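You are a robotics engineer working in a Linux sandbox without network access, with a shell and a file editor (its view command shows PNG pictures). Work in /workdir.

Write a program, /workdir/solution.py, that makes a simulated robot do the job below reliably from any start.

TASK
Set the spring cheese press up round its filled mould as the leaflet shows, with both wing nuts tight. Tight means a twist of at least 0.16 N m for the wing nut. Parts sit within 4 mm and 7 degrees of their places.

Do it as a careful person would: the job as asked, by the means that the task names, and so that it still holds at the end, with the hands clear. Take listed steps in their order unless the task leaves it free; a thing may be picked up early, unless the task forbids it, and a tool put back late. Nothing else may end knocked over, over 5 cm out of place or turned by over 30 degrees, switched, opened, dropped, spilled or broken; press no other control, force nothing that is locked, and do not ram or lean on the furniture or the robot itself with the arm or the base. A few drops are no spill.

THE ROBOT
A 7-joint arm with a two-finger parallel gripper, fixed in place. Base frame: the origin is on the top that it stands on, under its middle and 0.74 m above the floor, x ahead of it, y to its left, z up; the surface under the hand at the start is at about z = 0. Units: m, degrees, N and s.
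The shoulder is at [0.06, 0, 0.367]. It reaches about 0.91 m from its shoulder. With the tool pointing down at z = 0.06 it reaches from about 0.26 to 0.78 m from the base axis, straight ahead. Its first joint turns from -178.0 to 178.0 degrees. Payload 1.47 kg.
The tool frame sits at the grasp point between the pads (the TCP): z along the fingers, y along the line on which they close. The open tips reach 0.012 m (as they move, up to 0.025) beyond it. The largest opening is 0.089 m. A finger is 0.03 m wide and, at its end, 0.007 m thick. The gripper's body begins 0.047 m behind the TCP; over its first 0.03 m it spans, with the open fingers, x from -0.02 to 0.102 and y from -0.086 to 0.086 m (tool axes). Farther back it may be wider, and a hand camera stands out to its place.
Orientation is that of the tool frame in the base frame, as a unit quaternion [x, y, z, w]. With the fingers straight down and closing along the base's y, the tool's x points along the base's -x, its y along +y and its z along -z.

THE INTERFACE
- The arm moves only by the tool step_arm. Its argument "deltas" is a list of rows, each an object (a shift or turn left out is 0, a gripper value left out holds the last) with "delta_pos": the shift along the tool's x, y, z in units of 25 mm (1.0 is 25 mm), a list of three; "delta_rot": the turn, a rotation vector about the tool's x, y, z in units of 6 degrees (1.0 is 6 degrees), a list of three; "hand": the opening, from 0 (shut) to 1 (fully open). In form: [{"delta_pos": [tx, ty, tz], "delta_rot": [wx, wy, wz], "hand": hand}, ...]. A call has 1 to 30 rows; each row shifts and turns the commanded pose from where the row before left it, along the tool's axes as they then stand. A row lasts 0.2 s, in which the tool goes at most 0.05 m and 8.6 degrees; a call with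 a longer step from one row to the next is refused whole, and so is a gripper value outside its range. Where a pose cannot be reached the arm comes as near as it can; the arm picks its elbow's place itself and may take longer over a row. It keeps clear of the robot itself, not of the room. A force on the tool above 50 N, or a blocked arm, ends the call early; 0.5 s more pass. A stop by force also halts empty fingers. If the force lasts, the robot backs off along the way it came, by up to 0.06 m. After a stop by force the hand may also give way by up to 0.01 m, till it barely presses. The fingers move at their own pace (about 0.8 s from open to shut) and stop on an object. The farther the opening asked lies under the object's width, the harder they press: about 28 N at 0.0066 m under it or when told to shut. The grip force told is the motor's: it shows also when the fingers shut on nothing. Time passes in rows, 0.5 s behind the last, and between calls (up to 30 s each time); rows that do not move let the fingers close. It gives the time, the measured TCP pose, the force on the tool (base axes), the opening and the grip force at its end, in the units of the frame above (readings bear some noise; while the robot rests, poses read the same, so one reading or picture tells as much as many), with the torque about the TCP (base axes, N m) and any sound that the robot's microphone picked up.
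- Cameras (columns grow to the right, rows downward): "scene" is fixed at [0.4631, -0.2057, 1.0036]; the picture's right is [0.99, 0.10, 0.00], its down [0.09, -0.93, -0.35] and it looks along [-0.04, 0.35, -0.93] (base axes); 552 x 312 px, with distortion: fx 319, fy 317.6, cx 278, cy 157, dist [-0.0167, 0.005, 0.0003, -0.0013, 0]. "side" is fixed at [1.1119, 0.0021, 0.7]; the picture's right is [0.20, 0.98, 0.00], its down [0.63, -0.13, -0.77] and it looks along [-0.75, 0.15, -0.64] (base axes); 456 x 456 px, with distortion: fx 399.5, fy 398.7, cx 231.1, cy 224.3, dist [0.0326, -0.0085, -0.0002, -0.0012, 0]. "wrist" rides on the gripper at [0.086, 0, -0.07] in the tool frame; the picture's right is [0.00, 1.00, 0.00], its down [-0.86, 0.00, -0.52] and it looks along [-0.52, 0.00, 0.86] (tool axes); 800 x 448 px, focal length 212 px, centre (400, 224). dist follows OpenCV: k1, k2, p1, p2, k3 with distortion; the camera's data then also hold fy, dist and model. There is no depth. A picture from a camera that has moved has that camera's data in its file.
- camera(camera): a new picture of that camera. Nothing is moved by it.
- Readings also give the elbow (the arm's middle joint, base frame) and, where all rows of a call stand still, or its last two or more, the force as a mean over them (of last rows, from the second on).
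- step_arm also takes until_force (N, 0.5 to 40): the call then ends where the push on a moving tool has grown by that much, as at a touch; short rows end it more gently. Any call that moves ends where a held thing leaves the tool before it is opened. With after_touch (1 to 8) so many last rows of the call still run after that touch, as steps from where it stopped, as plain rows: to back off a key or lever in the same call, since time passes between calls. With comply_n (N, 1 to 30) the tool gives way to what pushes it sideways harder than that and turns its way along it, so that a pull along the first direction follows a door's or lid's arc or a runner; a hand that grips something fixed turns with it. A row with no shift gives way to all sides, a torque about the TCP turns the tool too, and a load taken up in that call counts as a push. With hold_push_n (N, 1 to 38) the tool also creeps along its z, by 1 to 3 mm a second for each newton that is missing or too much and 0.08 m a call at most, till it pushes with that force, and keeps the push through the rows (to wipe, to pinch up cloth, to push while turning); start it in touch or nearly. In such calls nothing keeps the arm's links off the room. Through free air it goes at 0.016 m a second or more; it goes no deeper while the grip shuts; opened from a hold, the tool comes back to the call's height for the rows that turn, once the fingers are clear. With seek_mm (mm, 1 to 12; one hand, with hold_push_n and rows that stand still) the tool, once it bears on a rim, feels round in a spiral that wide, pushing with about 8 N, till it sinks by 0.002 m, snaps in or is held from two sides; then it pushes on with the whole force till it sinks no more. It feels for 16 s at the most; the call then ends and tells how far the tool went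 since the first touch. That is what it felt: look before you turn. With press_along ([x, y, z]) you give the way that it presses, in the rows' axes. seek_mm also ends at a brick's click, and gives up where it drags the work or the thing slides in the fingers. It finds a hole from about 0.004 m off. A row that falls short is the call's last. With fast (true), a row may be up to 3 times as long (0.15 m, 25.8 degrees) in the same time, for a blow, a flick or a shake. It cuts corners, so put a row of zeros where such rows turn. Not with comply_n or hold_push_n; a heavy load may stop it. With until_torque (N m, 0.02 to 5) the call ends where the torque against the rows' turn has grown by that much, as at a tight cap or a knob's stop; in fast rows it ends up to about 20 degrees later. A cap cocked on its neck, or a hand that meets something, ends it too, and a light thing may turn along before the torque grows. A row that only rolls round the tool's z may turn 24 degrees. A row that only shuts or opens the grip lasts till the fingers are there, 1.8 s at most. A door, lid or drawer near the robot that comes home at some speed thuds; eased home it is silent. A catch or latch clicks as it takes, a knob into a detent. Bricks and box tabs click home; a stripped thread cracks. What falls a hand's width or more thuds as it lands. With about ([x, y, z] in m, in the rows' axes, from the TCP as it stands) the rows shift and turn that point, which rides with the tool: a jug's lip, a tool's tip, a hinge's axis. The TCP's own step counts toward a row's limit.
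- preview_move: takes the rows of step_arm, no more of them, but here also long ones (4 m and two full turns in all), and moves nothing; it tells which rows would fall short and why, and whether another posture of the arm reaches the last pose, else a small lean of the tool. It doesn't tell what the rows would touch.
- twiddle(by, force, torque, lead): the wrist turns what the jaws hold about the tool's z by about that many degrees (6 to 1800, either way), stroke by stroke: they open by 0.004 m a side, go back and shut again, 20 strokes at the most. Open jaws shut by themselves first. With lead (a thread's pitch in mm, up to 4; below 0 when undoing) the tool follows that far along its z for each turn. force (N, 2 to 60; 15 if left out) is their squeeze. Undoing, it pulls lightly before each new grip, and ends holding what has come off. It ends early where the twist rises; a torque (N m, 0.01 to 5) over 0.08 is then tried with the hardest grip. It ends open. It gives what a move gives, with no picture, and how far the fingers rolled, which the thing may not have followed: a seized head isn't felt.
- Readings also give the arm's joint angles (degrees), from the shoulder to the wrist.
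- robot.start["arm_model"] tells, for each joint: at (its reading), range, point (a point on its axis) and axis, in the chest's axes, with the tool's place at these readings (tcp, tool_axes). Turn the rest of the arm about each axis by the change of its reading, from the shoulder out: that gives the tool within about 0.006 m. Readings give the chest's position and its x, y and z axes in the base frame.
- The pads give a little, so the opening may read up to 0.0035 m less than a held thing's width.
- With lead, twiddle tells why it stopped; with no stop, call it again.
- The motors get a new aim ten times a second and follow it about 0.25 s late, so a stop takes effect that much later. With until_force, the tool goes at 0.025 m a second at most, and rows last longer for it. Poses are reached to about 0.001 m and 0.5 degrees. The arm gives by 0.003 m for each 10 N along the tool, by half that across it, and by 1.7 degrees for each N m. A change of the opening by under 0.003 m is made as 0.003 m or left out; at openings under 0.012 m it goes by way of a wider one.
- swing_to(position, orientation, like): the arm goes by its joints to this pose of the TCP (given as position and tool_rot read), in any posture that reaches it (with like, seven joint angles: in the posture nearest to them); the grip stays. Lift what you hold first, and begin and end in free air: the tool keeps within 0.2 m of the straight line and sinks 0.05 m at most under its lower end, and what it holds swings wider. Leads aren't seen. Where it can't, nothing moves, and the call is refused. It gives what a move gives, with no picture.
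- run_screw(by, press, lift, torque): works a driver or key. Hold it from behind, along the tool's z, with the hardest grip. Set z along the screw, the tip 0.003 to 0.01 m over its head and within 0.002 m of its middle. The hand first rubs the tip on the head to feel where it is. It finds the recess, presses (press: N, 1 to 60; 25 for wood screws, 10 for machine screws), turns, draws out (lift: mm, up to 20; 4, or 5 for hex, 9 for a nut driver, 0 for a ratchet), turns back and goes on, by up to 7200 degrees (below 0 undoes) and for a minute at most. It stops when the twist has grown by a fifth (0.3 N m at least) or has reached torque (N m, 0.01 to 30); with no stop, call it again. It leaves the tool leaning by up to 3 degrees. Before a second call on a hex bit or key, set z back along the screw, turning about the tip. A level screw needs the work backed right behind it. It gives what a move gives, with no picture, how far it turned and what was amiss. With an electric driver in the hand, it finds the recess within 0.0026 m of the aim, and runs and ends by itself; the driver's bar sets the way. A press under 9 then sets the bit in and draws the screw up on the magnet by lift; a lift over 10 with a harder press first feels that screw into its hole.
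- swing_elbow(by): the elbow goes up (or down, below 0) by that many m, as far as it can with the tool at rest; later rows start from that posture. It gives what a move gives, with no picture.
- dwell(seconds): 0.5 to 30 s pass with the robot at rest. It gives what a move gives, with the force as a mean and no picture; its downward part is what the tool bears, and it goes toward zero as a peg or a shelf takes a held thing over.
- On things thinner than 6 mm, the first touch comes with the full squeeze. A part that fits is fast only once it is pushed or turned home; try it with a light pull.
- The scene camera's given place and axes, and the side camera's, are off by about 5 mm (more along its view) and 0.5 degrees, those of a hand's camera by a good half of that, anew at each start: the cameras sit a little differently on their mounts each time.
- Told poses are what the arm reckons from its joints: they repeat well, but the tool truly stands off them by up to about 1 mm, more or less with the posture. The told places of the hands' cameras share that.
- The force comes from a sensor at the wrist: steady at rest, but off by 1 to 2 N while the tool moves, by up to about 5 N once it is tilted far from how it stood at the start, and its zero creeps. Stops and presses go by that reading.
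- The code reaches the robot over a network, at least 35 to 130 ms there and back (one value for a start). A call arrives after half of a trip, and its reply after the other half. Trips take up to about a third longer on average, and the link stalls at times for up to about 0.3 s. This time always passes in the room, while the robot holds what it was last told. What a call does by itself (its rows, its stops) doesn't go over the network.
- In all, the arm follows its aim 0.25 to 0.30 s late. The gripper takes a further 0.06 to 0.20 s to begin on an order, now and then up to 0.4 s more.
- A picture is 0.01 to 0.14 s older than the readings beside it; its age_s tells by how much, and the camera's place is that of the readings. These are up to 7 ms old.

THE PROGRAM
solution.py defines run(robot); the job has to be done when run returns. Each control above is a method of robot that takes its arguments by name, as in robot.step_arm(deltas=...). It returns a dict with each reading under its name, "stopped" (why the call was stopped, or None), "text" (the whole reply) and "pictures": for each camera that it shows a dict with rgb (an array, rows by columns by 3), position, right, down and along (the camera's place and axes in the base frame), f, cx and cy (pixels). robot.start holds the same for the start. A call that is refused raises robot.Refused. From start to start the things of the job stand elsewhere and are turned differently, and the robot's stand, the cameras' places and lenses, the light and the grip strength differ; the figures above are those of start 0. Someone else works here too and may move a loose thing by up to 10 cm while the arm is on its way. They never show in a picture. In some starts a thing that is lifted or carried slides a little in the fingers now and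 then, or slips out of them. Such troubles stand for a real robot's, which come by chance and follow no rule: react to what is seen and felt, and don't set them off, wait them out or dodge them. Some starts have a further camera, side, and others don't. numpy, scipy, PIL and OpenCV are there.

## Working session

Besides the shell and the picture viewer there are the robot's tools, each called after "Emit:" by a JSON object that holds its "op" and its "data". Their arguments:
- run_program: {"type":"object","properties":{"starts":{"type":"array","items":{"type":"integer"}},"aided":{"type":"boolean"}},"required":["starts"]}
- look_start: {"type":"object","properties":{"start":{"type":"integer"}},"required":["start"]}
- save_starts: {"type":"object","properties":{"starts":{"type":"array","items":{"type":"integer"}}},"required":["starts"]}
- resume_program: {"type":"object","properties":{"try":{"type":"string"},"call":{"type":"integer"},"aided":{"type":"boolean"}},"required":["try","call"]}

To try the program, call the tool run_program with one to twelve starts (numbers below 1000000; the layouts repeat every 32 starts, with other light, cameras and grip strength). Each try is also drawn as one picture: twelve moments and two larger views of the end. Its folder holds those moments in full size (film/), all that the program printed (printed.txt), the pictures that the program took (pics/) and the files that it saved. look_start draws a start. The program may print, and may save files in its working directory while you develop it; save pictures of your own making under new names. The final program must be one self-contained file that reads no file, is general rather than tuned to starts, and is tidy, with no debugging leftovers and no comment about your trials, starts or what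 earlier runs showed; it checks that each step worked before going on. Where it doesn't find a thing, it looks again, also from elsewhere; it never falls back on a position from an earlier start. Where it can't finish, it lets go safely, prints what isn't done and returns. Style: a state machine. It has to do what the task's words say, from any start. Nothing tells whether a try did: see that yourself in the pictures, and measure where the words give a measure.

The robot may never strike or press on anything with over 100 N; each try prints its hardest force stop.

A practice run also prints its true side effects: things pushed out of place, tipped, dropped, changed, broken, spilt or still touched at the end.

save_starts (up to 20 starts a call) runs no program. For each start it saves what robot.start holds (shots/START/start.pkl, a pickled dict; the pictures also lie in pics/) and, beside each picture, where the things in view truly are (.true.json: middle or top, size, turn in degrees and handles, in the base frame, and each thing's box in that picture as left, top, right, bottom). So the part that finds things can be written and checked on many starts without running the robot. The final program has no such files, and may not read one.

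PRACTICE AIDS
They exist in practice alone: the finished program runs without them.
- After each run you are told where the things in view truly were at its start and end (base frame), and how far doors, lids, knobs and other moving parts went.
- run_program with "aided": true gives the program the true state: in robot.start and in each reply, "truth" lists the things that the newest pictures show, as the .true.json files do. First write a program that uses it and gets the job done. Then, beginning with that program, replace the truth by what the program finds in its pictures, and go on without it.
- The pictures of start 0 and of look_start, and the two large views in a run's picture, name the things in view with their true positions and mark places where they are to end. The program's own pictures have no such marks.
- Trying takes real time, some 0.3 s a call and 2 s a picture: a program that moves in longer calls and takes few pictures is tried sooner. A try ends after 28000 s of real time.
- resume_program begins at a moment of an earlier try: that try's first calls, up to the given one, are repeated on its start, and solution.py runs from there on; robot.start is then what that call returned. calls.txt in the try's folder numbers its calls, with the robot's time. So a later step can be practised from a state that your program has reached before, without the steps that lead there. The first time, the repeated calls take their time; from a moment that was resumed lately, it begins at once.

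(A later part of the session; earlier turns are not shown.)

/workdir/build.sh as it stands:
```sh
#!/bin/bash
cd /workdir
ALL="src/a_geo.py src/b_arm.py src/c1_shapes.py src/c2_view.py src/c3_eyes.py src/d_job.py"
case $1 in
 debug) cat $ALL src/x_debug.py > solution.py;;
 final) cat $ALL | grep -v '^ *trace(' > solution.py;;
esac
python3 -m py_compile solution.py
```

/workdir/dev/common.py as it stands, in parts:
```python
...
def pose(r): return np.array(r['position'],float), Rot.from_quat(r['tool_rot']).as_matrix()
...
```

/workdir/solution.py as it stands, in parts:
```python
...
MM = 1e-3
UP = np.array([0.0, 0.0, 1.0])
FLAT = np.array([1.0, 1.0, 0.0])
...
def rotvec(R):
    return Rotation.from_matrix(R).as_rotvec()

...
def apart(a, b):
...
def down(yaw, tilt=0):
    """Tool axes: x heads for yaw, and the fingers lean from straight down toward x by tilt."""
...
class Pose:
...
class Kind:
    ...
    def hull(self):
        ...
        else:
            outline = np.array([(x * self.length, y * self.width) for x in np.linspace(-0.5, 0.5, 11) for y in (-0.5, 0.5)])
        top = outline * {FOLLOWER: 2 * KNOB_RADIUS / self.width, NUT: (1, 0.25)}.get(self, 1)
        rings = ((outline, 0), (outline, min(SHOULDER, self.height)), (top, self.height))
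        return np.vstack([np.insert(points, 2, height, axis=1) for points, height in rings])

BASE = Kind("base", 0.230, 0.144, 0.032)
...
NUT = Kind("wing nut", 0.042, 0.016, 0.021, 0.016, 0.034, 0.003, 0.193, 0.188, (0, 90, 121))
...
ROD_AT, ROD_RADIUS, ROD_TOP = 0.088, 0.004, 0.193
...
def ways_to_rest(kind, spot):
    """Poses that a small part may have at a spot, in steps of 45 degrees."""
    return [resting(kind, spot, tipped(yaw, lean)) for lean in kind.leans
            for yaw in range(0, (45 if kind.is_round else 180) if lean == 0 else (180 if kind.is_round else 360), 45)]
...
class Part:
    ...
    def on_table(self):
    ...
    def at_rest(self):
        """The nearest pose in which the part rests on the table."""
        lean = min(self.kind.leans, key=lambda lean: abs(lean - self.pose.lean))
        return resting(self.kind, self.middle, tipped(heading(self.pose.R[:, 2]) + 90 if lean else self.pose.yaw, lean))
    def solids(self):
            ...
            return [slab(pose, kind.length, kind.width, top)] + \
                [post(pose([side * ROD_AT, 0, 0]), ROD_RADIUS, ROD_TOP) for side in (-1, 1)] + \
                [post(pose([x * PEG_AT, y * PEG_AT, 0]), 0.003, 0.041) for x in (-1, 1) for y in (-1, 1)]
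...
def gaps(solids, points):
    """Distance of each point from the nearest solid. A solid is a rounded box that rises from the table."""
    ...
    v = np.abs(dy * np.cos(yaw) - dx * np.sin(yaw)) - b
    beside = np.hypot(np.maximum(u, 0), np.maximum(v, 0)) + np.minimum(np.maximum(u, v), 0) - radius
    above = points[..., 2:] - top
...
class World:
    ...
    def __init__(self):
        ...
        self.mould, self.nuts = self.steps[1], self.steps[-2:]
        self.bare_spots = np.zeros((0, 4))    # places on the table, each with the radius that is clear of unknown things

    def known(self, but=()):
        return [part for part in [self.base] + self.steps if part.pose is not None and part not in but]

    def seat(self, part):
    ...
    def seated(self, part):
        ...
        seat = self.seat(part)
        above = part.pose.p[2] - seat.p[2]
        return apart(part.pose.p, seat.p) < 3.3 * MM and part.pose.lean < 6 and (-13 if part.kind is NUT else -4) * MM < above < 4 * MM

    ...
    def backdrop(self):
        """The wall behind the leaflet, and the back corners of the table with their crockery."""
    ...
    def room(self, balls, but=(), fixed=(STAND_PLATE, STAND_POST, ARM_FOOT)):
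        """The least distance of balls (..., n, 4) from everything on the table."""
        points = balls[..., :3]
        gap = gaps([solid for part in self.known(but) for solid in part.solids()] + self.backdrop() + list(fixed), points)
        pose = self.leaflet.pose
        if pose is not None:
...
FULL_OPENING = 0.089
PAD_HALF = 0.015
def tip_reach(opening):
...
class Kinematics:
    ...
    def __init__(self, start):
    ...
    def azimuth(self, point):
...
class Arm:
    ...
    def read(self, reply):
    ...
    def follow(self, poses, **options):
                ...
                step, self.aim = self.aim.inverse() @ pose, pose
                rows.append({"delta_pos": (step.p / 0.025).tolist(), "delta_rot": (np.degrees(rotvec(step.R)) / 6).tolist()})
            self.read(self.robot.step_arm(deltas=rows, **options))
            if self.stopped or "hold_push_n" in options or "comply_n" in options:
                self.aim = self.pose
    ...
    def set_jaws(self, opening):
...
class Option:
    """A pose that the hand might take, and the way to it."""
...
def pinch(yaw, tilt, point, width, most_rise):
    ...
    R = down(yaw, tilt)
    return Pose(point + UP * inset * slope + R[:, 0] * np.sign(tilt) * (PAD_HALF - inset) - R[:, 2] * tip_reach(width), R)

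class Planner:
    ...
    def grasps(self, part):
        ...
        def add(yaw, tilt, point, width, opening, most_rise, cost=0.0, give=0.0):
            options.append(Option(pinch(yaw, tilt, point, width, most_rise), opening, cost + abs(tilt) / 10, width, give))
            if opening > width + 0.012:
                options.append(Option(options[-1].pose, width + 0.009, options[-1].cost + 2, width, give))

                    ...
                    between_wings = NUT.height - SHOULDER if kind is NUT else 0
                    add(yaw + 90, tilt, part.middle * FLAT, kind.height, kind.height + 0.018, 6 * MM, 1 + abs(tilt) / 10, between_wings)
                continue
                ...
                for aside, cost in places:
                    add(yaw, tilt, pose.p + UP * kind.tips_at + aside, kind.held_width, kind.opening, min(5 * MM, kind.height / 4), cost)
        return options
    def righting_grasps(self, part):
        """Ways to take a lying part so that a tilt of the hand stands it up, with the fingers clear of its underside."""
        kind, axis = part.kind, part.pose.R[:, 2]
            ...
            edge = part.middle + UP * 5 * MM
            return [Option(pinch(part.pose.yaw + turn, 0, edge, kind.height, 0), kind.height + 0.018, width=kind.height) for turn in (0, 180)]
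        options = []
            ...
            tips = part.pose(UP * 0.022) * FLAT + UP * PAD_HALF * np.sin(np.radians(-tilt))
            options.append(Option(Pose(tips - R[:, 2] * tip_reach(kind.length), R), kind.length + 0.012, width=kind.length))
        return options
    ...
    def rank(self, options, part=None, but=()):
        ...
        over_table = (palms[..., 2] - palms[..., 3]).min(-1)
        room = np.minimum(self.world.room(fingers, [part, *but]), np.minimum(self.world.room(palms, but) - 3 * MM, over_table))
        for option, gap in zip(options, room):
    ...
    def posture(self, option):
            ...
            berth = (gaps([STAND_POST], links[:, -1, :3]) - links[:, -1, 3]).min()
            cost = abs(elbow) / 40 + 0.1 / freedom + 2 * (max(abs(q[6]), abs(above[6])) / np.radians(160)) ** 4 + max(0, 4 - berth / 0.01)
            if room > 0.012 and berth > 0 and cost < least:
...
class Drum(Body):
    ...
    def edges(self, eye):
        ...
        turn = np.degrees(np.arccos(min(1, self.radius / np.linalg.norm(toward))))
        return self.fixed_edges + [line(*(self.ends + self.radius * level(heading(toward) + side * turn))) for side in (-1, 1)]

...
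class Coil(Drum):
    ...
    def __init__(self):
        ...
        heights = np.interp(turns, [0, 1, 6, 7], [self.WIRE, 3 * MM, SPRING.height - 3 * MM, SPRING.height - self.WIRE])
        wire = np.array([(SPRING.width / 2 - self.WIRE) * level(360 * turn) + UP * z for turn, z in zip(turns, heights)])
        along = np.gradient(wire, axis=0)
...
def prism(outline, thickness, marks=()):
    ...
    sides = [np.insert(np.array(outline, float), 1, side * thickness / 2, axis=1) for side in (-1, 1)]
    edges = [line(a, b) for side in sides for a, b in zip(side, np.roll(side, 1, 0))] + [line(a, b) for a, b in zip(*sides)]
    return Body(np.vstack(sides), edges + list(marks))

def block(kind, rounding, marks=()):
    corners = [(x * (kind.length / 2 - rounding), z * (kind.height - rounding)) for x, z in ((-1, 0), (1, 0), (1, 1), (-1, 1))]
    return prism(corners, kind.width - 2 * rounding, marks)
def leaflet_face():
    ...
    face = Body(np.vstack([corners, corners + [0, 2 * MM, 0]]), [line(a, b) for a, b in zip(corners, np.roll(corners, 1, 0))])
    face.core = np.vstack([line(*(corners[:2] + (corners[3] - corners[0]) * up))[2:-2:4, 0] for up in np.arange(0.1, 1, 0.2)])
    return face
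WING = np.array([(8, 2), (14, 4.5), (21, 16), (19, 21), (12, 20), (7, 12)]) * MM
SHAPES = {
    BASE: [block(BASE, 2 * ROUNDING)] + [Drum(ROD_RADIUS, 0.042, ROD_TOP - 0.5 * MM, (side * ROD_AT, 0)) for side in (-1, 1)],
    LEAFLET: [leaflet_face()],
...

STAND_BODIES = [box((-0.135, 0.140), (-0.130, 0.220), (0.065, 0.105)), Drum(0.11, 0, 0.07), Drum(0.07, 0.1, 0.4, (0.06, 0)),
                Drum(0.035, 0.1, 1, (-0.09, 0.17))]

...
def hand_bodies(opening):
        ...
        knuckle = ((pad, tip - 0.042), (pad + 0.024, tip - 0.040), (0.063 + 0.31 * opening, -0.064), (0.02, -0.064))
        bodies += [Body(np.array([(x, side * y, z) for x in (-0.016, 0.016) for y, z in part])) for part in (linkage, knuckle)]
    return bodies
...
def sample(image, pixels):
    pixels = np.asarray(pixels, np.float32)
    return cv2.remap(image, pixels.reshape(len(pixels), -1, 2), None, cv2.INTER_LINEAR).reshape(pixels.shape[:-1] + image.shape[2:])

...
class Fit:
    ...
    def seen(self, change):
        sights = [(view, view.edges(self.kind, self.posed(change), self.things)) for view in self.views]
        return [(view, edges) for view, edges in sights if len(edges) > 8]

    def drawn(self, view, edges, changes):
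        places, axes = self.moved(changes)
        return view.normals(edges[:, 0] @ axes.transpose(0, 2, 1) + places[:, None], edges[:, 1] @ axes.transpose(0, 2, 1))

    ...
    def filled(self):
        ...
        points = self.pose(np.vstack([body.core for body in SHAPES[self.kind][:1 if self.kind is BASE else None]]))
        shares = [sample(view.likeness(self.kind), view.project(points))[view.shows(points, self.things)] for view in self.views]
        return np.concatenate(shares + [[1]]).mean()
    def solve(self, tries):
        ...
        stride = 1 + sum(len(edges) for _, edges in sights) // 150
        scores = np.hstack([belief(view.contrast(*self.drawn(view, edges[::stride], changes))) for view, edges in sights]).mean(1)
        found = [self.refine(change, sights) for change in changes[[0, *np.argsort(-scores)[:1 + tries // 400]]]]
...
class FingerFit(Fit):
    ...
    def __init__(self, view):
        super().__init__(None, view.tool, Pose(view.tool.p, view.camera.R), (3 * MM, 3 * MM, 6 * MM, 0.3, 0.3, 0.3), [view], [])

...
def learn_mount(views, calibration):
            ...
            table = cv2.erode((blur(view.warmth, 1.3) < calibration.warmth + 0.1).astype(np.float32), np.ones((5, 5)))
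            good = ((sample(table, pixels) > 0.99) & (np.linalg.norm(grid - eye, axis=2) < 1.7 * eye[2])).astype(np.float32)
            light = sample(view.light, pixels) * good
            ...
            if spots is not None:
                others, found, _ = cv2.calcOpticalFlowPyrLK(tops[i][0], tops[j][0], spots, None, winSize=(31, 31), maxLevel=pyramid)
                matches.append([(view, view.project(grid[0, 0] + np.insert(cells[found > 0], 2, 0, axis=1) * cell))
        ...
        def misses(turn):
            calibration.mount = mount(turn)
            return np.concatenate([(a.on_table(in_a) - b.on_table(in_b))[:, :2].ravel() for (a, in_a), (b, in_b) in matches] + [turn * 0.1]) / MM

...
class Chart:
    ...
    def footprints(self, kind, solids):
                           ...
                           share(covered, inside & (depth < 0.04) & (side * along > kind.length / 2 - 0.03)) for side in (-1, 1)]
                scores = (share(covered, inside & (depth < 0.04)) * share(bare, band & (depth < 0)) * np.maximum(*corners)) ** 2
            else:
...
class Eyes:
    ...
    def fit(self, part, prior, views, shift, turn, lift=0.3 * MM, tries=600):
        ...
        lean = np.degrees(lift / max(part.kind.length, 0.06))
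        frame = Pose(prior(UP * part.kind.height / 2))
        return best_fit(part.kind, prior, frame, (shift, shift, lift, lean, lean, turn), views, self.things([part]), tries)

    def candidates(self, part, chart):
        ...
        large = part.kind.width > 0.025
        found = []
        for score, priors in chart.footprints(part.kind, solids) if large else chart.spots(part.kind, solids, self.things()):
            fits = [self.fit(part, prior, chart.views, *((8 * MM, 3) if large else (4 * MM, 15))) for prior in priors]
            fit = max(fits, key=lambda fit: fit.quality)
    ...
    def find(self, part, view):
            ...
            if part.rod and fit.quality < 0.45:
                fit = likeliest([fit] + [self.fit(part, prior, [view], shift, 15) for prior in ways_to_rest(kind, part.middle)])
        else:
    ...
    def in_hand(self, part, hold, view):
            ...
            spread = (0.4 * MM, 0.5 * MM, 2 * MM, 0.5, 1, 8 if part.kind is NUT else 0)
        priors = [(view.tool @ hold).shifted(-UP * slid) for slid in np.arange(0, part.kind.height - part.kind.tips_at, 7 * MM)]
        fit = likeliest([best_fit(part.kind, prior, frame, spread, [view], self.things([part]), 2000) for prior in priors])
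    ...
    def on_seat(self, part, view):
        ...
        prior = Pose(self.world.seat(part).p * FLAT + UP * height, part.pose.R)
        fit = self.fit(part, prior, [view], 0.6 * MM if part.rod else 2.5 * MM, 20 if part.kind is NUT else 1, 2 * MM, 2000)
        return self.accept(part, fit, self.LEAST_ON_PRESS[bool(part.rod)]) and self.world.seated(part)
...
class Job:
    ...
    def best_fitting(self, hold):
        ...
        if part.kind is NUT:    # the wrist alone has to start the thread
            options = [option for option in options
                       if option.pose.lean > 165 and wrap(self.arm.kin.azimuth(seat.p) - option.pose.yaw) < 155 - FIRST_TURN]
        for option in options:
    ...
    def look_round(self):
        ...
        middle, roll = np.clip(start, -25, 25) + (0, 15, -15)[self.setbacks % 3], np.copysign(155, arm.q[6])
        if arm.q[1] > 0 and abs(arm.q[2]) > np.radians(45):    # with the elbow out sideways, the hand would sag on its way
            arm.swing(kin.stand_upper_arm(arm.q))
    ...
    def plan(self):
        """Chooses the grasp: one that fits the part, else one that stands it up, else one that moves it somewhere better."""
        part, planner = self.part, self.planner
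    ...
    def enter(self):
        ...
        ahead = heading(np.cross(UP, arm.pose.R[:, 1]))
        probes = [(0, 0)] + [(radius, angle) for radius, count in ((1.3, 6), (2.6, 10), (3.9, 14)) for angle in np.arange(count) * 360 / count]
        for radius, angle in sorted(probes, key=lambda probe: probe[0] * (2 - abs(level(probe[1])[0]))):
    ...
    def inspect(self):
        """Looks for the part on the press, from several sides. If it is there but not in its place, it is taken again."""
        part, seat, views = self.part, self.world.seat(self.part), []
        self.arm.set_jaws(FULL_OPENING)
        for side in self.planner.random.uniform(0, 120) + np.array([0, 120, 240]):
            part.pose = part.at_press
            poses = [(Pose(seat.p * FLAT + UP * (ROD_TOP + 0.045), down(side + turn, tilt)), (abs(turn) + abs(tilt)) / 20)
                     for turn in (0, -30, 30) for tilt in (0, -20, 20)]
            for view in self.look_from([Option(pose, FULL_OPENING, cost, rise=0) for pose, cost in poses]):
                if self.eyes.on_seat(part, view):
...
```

```bash
cd /workdir && ./build.sh final && cp solution.py /tmp/before.py && python3 - <<'EOF'
import re
def wrap(fn, items):
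    p = f"src/{fn}.py"; L = open(p).read().split("\n")
    for line_no, (mark, anchor) in sorted(items.items(), reverse=True):
        l = L[line_no - 1]; i = l.index(mark)
        col = anchor if isinstance(anchor, int) else l.index(anchor) + len(anchor)
        L[line_no - 1:line_no] = [l[:i].rstrip(), " " * col + l[i:]]
    open(p, "w").write("\n".join(L))
def rep(fn, a, b):
    p = f"src/{fn}.py"; s = open(p).read(); assert s.count(a) == 1, (fn, a); open(p, "w").write(s.replace(a, b))
wrap("a_geo", {119: ("for x in np.linspace", "np.array(["), 267: ("points)", "gaps("), 318: ("Rotation.from_matrix", "Pose(")})
rep("a_geo", """        gap = gaps([solid for part in self.known(but) for solid in part.solids()] + self.backdrop() + list(fixed),
                   points)""", """        solids = [solid for part in self.known(but) for solid in part.solids()]
        gap = gaps(solids + self.backdrop() + list(fixed), points)""")
rep("a_geo", "# places on the table, each with the radius that is clear of unknown things", "# places on the table, each with the radius that is seen to be clear")
rep("a_geo", """        above = part.pose.p[2] - seat.p[2]
        return apart(part.pose.p, seat.p) < 3.3 * MM and part.pose.lean < 6 and (-13 if part.kind is NUT else -4) * MM < above < 4 * MM""",
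"""        above, lowest = part.pose.p[2] - seat.p[2], (-13 if part.kind is NUT else -4) * MM
        return apart(part.pose.p, seat.p) < 3.3 * MM and part.pose.lean < 6 and lowest < above < 4 * MM""")
wrap("b_arm", {25: ('"delta_rot"', "rows.append({"), 125: ("1 + abs(tilt)", "add("), 134: ("min(5 * MM", "add("), 142: ("for turn in", "return ["),
               162: ("np.minimum(self.world.room(palms", "np.minimum("), 165: ("key=lambda", "sorted(")})
rep("b_arm", ' or "comply_n" in options', "")
rep("b_arm", """    return Pose(point + UP * inset * slope + R[:, 0] * np.sign(tilt) * (PAD_HALF - inset) - R[:, 2] * tip_reach(width), R)""",
"""    tips = point + UP * inset * slope + R[:, 0] * np.sign(tilt) * (PAD_HALF - inset)
    return Pose(tips - R[:, 2] * tip_reach(width), R)""")
rep("b_arm", """            options.append(Option(pinch(yaw, tilt, point, width, most_rise), opening, cost + abs(tilt) / 10, width, give))
            if opening > width + 0.012:
                options.append(Option(options[-1].pose, width + 0.009, options[-1].cost + 2, width, give))""",
"""            tool, cost = pinch(yaw, tilt, point, width, most_rise), cost + abs(tilt) / 10
            options.append(Option(tool, opening, cost, width, give))
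            if opening > width + 0.012:
                options.append(Option(tool, width + 0.009, cost + 2, width, give))""")
rep("b_arm", "Ways to take a lying part so that a tilt of the hand stands it up, with the fingers clear of its underside.", "Ways to take a lying part so that a tilt of the hand stands it up; the fingers leave its underside free.")
rep("b_arm", """            options.append(Option(Pose(tips - R[:, 2] * tip_reach(kind.length), R), kind.length + 0.012, width=kind.length))""",
"""            tool = Pose(tips - R[:, 2] * tip_reach(kind.length), R)
            options.append(Option(tool, kind.length + 0.012, width=kind.length))""")
rep("b_arm", """            cost = abs(elbow) / 40 + 0.1 / freedom + 2 * (max(abs(q[6]), abs(above[6])) / np.radians(160)) ** 4 + max(0, 4 - berth / 0.01)""",
"""            roll = max(abs(q[6]), abs(above[6])) / np.radians(160)
            cost = abs(elbow) / 40 + 0.1 / freedom + 2 * roll ** 4 + max(0, 4 - berth / 0.01)""")
wrap("c1_shapes", {52: ("for side in", "self.fixed_edges + ["), 76: ("for turn, z", "np.array(["), 98: ("for x, z in", "corners = ["), 105: ("[line(a, b)", "Body("),
                   106: ("for up in", "np.vstack(["), 146: ("for part in", "bodies += [")})
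rep("c1_shapes", """    edges = [line(a, b) for side in sides for a, b in zip(side, np.roll(side, 1, 0))] + [line(a, b) for a, b in zip(*sides)]
    return Body(np.vstack(sides), edges + list(marks))""", """    edges = [line(a, b) for side in sides for a, b in zip(side, np.roll(side, 1, 0))]
    return Body(np.vstack(sides), edges + [line(a, b) for a, b in zip(*sides)] + list(marks))""")
rep("c1_shapes", """    BASE: [block(BASE, 2 * ROUNDING)] + [Drum(ROD_RADIUS, 0.042, ROD_TOP - 0.5 * MM, (side * ROD_AT, 0)) for side in (-1, 1)],""",
"""    BASE: [block(BASE, 2 * ROUNDING)] + RODS,""")
rep("c1_shapes", "SHAPES = {\n", "RODS = [Drum(ROD_RADIUS, 0.042, ROD_TOP - 0.5 * MM, (side * ROD_AT, 0)) for side in (-1, 1)]\nSHAPES = {\n")
rep("c1_shapes", """Drum(0.11, 0, 0.07), Drum(0.07, 0.1, 0.4, (0.06, 0)),
                Drum(0.035""", """Drum(0.11, 0, 0.07),
                Drum(0.07, 0.1, 0.4, (0.06, 0)), Drum(0.035""")
wrap("c2_view", {175: ("for view in self.views", "shares = ["), 185: ("for view, edges in sights", "np.hstack([")})
rep("c2_view", """    return cv2.remap(image, pixels.reshape(len(pixels), -1, 2), None, cv2.INTER_LINEAR).reshape(pixels.shape[:-1] + image.shape[2:])""",
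"""    values = cv2.remap(image, pixels.reshape(len(pixels), -1, 2), None, cv2.INTER_LINEAR)
    return values.reshape(pixels.shape[:-1] + image.shape[2:])""")
rep("c2_view", """        return view.normals(edges[:, 0] @ axes.transpose(0, 2, 1) + places[:, None], edges[:, 1] @ axes.transpose(0, 2, 1))""",
"""        turns = axes.transpose(0, 2, 1)
        return view.normals(edges[:, 0] @ turns + places[:, None], edges[:, 1] @ turns)""")
rep("c2_view", """        super().__init__(None, view.tool, Pose(view.tool.p, view.camera.R), (3 * MM, 3 * MM, 6 * MM, 0.3, 0.3, 0.3), [view], [])""",
"""        spread = (3 * MM, 3 * MM, 6 * MM, 0.3, 0.3, 0.3)
        super().__init__(None, view.tool, Pose(view.tool.p, view.camera.R), spread, [view], [])""")
wrap("c3_eyes", {51: ("winSize", "calcOpticalFlowPyrLK("), 109: ("for side in (-1, 1)]", 27), 135: ("SPRING:", "= {"), 136: ("SPRING:", "= {"),
                 225: ("for prior in", "[fit] + ["), 239: ("for slid in", "priors = ["), 240: ("for prior in", "likeliest([")})
rep("c3_eyes", """            good = ((sample(table, pixels) > 0.99) & (np.linalg.norm(grid - eye, axis=2) < 1.7 * eye[2])).astype(np.float32)""",
"""            near = np.linalg.norm(grid - eye, axis=2) < 1.7 * eye[2]
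            good = ((sample(table, pixels) > 0.99) & near).astype(np.float32)""")
rep("c3_eyes", """            return np.concatenate([(a.on_table(in_a) - b.on_table(in_b))[:, :2].ravel() for (a, in_a), (b, in_b) in matches] + [turn * 0.1]) / MM""",
"""            offsets = [(a.on_table(in_a) - b.on_table(in_b))[:, :2].ravel() for (a, in_a), (b, in_b) in matches]
            return np.concatenate(offsets + [turn * 0.1]) / MM""")
rep("c3_eyes", """                scores = (share(covered, inside & (depth < 0.04)) * share(bare, band & (depth < 0)) * np.maximum(*corners)) ** 2""",
"""                front = share(covered, inside & (depth < 0.04)) * share(bare, band & (depth < 0))
                scores = (front * np.maximum(*corners)) ** 2""")
rep("c3_eyes", """        frame = Pose(prior(UP * part.kind.height / 2))
        return best_fit(part.kind, prior, frame, (shift, shift, lift, lean, lean, turn), views, self.things([part]), tries)""",
"""        frame, spread = Pose(prior(UP * part.kind.height / 2)), (shift, shift, lift, lean, lean, turn)
        return best_fit(part.kind, prior, frame, spread, views, self.things([part]), tries)""")
rep("c3_eyes", """        found = []
        for score, priors in chart.footprints(part.kind, solids) if large else chart.spots(part.kind, solids, self.things()):""",
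"""        places = chart.footprints(part.kind, solids) if large else chart.spots(part.kind, solids, self.things())
        found = []
        for score, priors in places:""")
rep("c3_eyes", """        fit = self.fit(part, prior, [view], 0.6 * MM if part.rod else 2.5 * MM, 20 if part.kind is NUT else 1, 2 * MM, 2000)""",
"""        shift, turn = 0.6 * MM if part.rod else 2.5 * MM, 20 if part.kind is NUT else 1
        fit = self.fit(part, prior, [view], shift, turn, 2 * MM, 2000)""")
wrap("d_job", {291: ("for angle in", "[(0, 0)] + [")})
rep("d_job", """            options = [option for option in options
                       if option.pose.lean > 165 and wrap(self.arm.kin.azimuth(seat.p) - option.pose.yaw) < 155 - FIRST_TURN]""",
"""            azimuth = self.arm.kin.azimuth(seat.p)
            options = [option for option in options
                       if option.pose.lean > 165 and wrap(azimuth - option.pose.yaw) < 155 - FIRST_TURN]""")
rep("d_job", """        costs = [abs(apart(spot, kin.shoulder) - 0.52) / 0.05 + apart(spot, world.base.pose.p) / 0.1 for spot in spots] + \\
            np.maximum(0, 0.14 - room) / 0.02""",
"""        ways = [abs(apart(spot, kin.shoulder) - 0.52) / 0.05 + apart(spot, world.base.pose.p) / 0.1 for spot in spots]
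        costs = ways + np.maximum(0, 0.14 - room) / 0.02""")
rep("d_job", "# with the elbow out sideways, the hand would sag on its way", "# with the elbow out sideways the hand would sag")
rep("d_job", "Chooses the grasp: one that fits the part, else one that stands it up, else one that moves it somewhere better.", "Chooses a grasp to fit the part, else to stand it up, else to move it somewhere better.")
rep("d_job", "Looks for the part on the press, from several sides. If it is there but not in its place, it is taken again.", "Looks for the part on the press from several sides; if it is out of its place there, it is taken again.")
rep("d_job", """            poses = [(Pose(seat.p * FLAT + UP * (ROD_TOP + 0.045), down(side + turn, tilt)), (abs(turn) + abs(tilt)) / 20)
                     for turn in (0, -30, 30) for tilt in (0, -20, 20)]
            for view in self.look_from([Option(pose, FULL_OPENING, cost, rise=0) for pose, cost in poses]):""",
"""            options = [Option(Pose(over, down(side + turn, tilt)), FULL_OPENING, (abs(turn) + abs(tilt)) / 20, rise=0)
                       for turn in (0, -30, 30) for tilt in (0, -20, 20)]
            for view in self.look_from(options):""")
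rep("d_job", """        self.arm.set_jaws(FULL_OPENING)
        for side in self.planner.random""", """        over = seat.p * FLAT + UP * (ROD_TOP + 0.045)
        self.arm.set_jaws(FULL_OPENING)
        for side in self.planner.random""")
EOF
./build.sh final; awk 'length > 120' solution.py; wc -l solution.py; python3 - <<'EOF'
import ast, difflib
a = ast.unparse(ast.parse(open("/tmp/before.py").read())).split("\n"); b = ast.unparse(ast.parse(open("/workdir/solution.py").read())).split("\n")
print(sum(1 for l in difflib.unified_diff(a, b, n=0, lineterm="") if l[0] in "+-"), "AST lines differ")
EOF
diff /tmp/before.py solution.py | grep '^>' | cut -c1-125 | head -120
```

```text
1714 solution.py
77 AST lines differ
>             outline = np.array([(x * self.length, y * self.width)
>                                 for x in np.linspace(-0.5, 0.5, 11) for y in (-0.5, 0.5)])
>         self.bare_spots = np.zeros((0, 4))    # places on the table, each with the radius that is seen to be clear
>         above, lowest = part.pose.p[2] - seat.p[2], (-13 if part.kind is NUT else -4) * MM
>         return apart(part.pose.p, seat.p) < 3.3 * MM and part.pose.lean < 6 and lowest < above < 4 * MM
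>         solids = [solid for part in self.known(but) for solid in part.solids()]
>         gap = gaps(solids + self.backdrop() + list(fixed), points)
>         self.tool = Pose(np.array(model["tcp"]) + chest,
>                          Rotation.from_matrix(np.transpose(model["tool_axes"])).as_matrix())
>                 rows.append({"delta_pos": (step.p / 0.025).tolist(),
>                              "delta_rot": (np.degrees(rotvec(step.R)) / 6).tolist()})
>             if self.stopped or "hold_push_n" in options:
>     tips = point + UP * inset * slope + R[:, 0] * np.sign(tilt) * (PAD_HALF - inset)
>     return Pose(tips - R[:, 2] * tip_reach(width), R)
>             tool, cost = pinch(yaw, tilt, point, width, most_rise), cost + abs(tilt) / 10
>             options.append(Option(tool, opening, cost, width, give))
>                 options.append(Option(tool, width + 0.009, cost + 2, width, give))
>                     add(yaw + 90, tilt, part.middle * FLAT, kind.height, kind.height + 0.018, 6 * MM,
>                         1 + abs(tilt) / 10, between_wings)
>                     add(yaw, tilt, pose.p + UP * kind.tips_at + aside, kind.held_width, kind.opening,
>                         min(5 * MM, kind.height / 4), cost)
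>         """Ways to take a lying part so that a tilt of the hand stands it up; the fingers leave its underside free."""
>             return [Option(pinch(part.pose.yaw + turn, 0, edge, kind.height, 0), kind.height + 0.018, width=kind.height)
>                     for turn in (0, 180)]
>             tool = Pose(tips - R[:, 2] * tip_reach(kind.length), R)
>             options.append(Option(tool, kind.length + 0.012, width=kind.length))
>         room = np.minimum(self.world.room(fingers, [part, *but]),
>                           np.minimum(self.world.room(palms, but) - 3 * MM, over_table))
>         return sorted((option for option, gap in zip(options, room) if gap > self.LEAST_ROOM),
>                       key=lambda option: option.cost)
>             roll = max(abs(q[6]), abs(above[6])) / np.radians(160)
>             cost = abs(elbow) / 40 + 0.1 / freedom + 2 * roll ** 4 + max(0, 4 - berth / 0.01)
>         return self.fixed_edges + [line(*(self.ends + self.radius * level(heading(toward) + side * turn)))
>                                    for side in (-1, 1)]
>         wire = np.array([(SPRING.width / 2 - self.WIRE) * level(360 * turn) + UP * z
>                          for turn, z in zip(turns, heights)])
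>     edges = [line(a, b) for side in sides for a, b in zip(side, np.roll(side, 1, 0))]
>     return Body(np.vstack(sides), edges + [line(a, b) for a, b in zip(*sides)] + list(marks))
>     corners = [(x * (kind.length / 2 - rounding), z * (kind.height - rounding))
>                for x, z in ((-1, 0), (1, 0), (1, 1), (-1, 1))]
>     face = Body(np.vstack([corners, corners + [0, 2 * MM, 0]]),
>                 [line(a, b) for a, b in zip(corners, np.roll(corners, 1, 0))])
>     face.core = np.vstack([line(*(corners[:2] + (corners[3] - corners[0]) * up))[2:-2:4, 0]
>                            for up in np.arange(0.1, 1, 0.2)])
> RODS = [Drum(ROD_RADIUS, 0.042, ROD_TOP - 0.5 * MM, (side * ROD_AT, 0)) for side in (-1, 1)]
>     BASE: [block(BASE, 2 * ROUNDING)] + RODS,
> STAND_BODIES = [box((-0.135, 0.140), (-0.130, 0.220), (0.065, 0.105)), Drum(0.11, 0, 0.07),
>                 Drum(0.07, 0.1, 0.4, (0.06, 0)), Drum(0.035, 0.1, 1, (-0.09, 0.17))]
>         bodies += [Body(np.array([(x, side * y, z) for x in (-0.016, 0.016) for y, z in part]))
>                    for part in (linkage, knuckle)]
>     values = cv2.remap(image, pixels.reshape(len(pixels), -1, 2), None, cv2.INTER_LINEAR)
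>     return values.reshape(pixels.shape[:-1] + image.shape[2:])
>         turns = axes.transpose(0, 2, 1)
>         return view.normals(edges[:, 0] @ turns + places[:, None], edges[:, 1] @ turns)
>         shares = [sample(view.likeness(self.kind), view.project(points))[view.shows(points, self.things)]
>                   for view in self.views]
>         scores = np.hstack([belief(view.contrast(*self.drawn(view, edges[::stride], changes)))
>                             for view, edges in sights]).mean(1)
>         spread = (3 * MM, 3 * MM, 6 * MM, 0.3, 0.3, 0.3)
>         super().__init__(None, view.tool, Pose(view.tool.p, view.camera.R), spread, [view], [])
>             near = np.linalg.norm(grid - eye, axis=2) < 1.7 * eye[2]
>             good = ((sample(table, pixels) > 0.99) & near).astype(np.float32)
>                 others, found, _ = cv2.calcOpticalFlowPyrLK(tops[i][0], tops[j][0], spots, None,
>                                                             winSize=(31, 31), maxLevel=pyramid)
>             offsets = [(a.on_table(in_a) - b.on_table(in_b))[:, :2].ravel() for (a, in_a), (b, in_b) in matches]
>             return np.concatenate(offsets + [turn * 0.1]) / MM
>                            share(covered, inside & (depth < 0.04) & (side * along > kind.length / 2 - 0.03))
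>                            for side in (-1, 1)]
>                 front = share(covered, inside & (depth < 0.04)) * share(bare, band & (depth < 0))
>                 scores = (front * np.maximum(*corners)) ** 2
>     LEAST_MERIT = {BASE: 0.3, LEAFLET: 0.14, DISH: 0.18, MOULD: 0.28, FOLLOWER: 0.28, BAR: 0.35,
>                    SPRING: 0.12, COLLAR: 0.25, NUT: 0.25}
>     LEAST_QUALITY = {BASE: 0.17, DISH: 0.27, MOULD: 0.27, FOLLOWER: 0.25, BAR: 0.5,
>                      SPRING: 0.17, COLLAR: 0.2, NUT: 0.17}
>         frame, spread = Pose(prior(UP * part.kind.height / 2)), (shift, shift, lift, lean, lean, turn)
>         return best_fit(part.kind, prior, frame, spread, views, self.things([part]), tries)
>         places = chart.footprints(part.kind, solids) if large else chart.spots(part.kind, solids, self.things())
>         for score, priors in places:
>                 fit = likeliest([fit] + [self.fit(part, prior, [view], shift, 15)
>                                          for prior in ways_to_rest(kind, part.middle)])
>         priors = [(view.tool @ hold).shifted(-UP * slid)
>                   for slid in np.arange(0, part.kind.height - part.kind.tips_at, 7 * MM)]
>         fit = likeliest([best_fit(part.kind, prior, frame, spread, [view], self.things([part]), 2000)
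>                          for prior in priors])
>         shift, turn = 0.6 * MM if part.rod else 2.5 * MM, 20 if part.kind is NUT else 1
>         fit = self.fit(part, prior, [view], shift, turn, 2 * MM, 2000)
>             azimuth = self.arm.kin.azimuth(seat.p)
>                        if option.pose.lean > 165 and wrap(azimuth - option.pose.yaw) < 155 - FIRST_TURN]
>         ways = [abs(apart(spot, kin.shoulder) - 0.52) / 0.05 + apart(spot, world.base.pose.p) / 0.1 for spot in spots]
>         costs = ways + np.maximum(0, 0.14 - room) / 0.02
>         if arm.q[1] > 0 and abs(arm.q[2]) > np.radians(45):    # with the elbow out sideways the hand would sag
>         """Chooses a grasp to fit the part, else to stand it up, else to move it somewhere better."""
>         probes = [(0, 0)] + [(radius, angle) for radius, count in ((1.3, 6), (2.6, 10), (3.9, 14))
>                              for angle in np.arange(count) * 360 / count]
>         """Looks for the part on the press from several sides; if it is out of its place there, it is taken again."""
>         over = seat.p * FLAT + UP * (ROD_TOP + 0.045)
>             options = [Option(Pose(over, down(side + turn, tilt)), FULL_OPENING, (abs(turn) + abs(tilt)) / 20, rise=0)
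>                        for turn in (0, -30, 30) for tilt in (0, -20, 20)]
>             for view in self.look_from(options):
```

```bash
cd /workdir && ./build.sh debug
```

```text
(no output)
```

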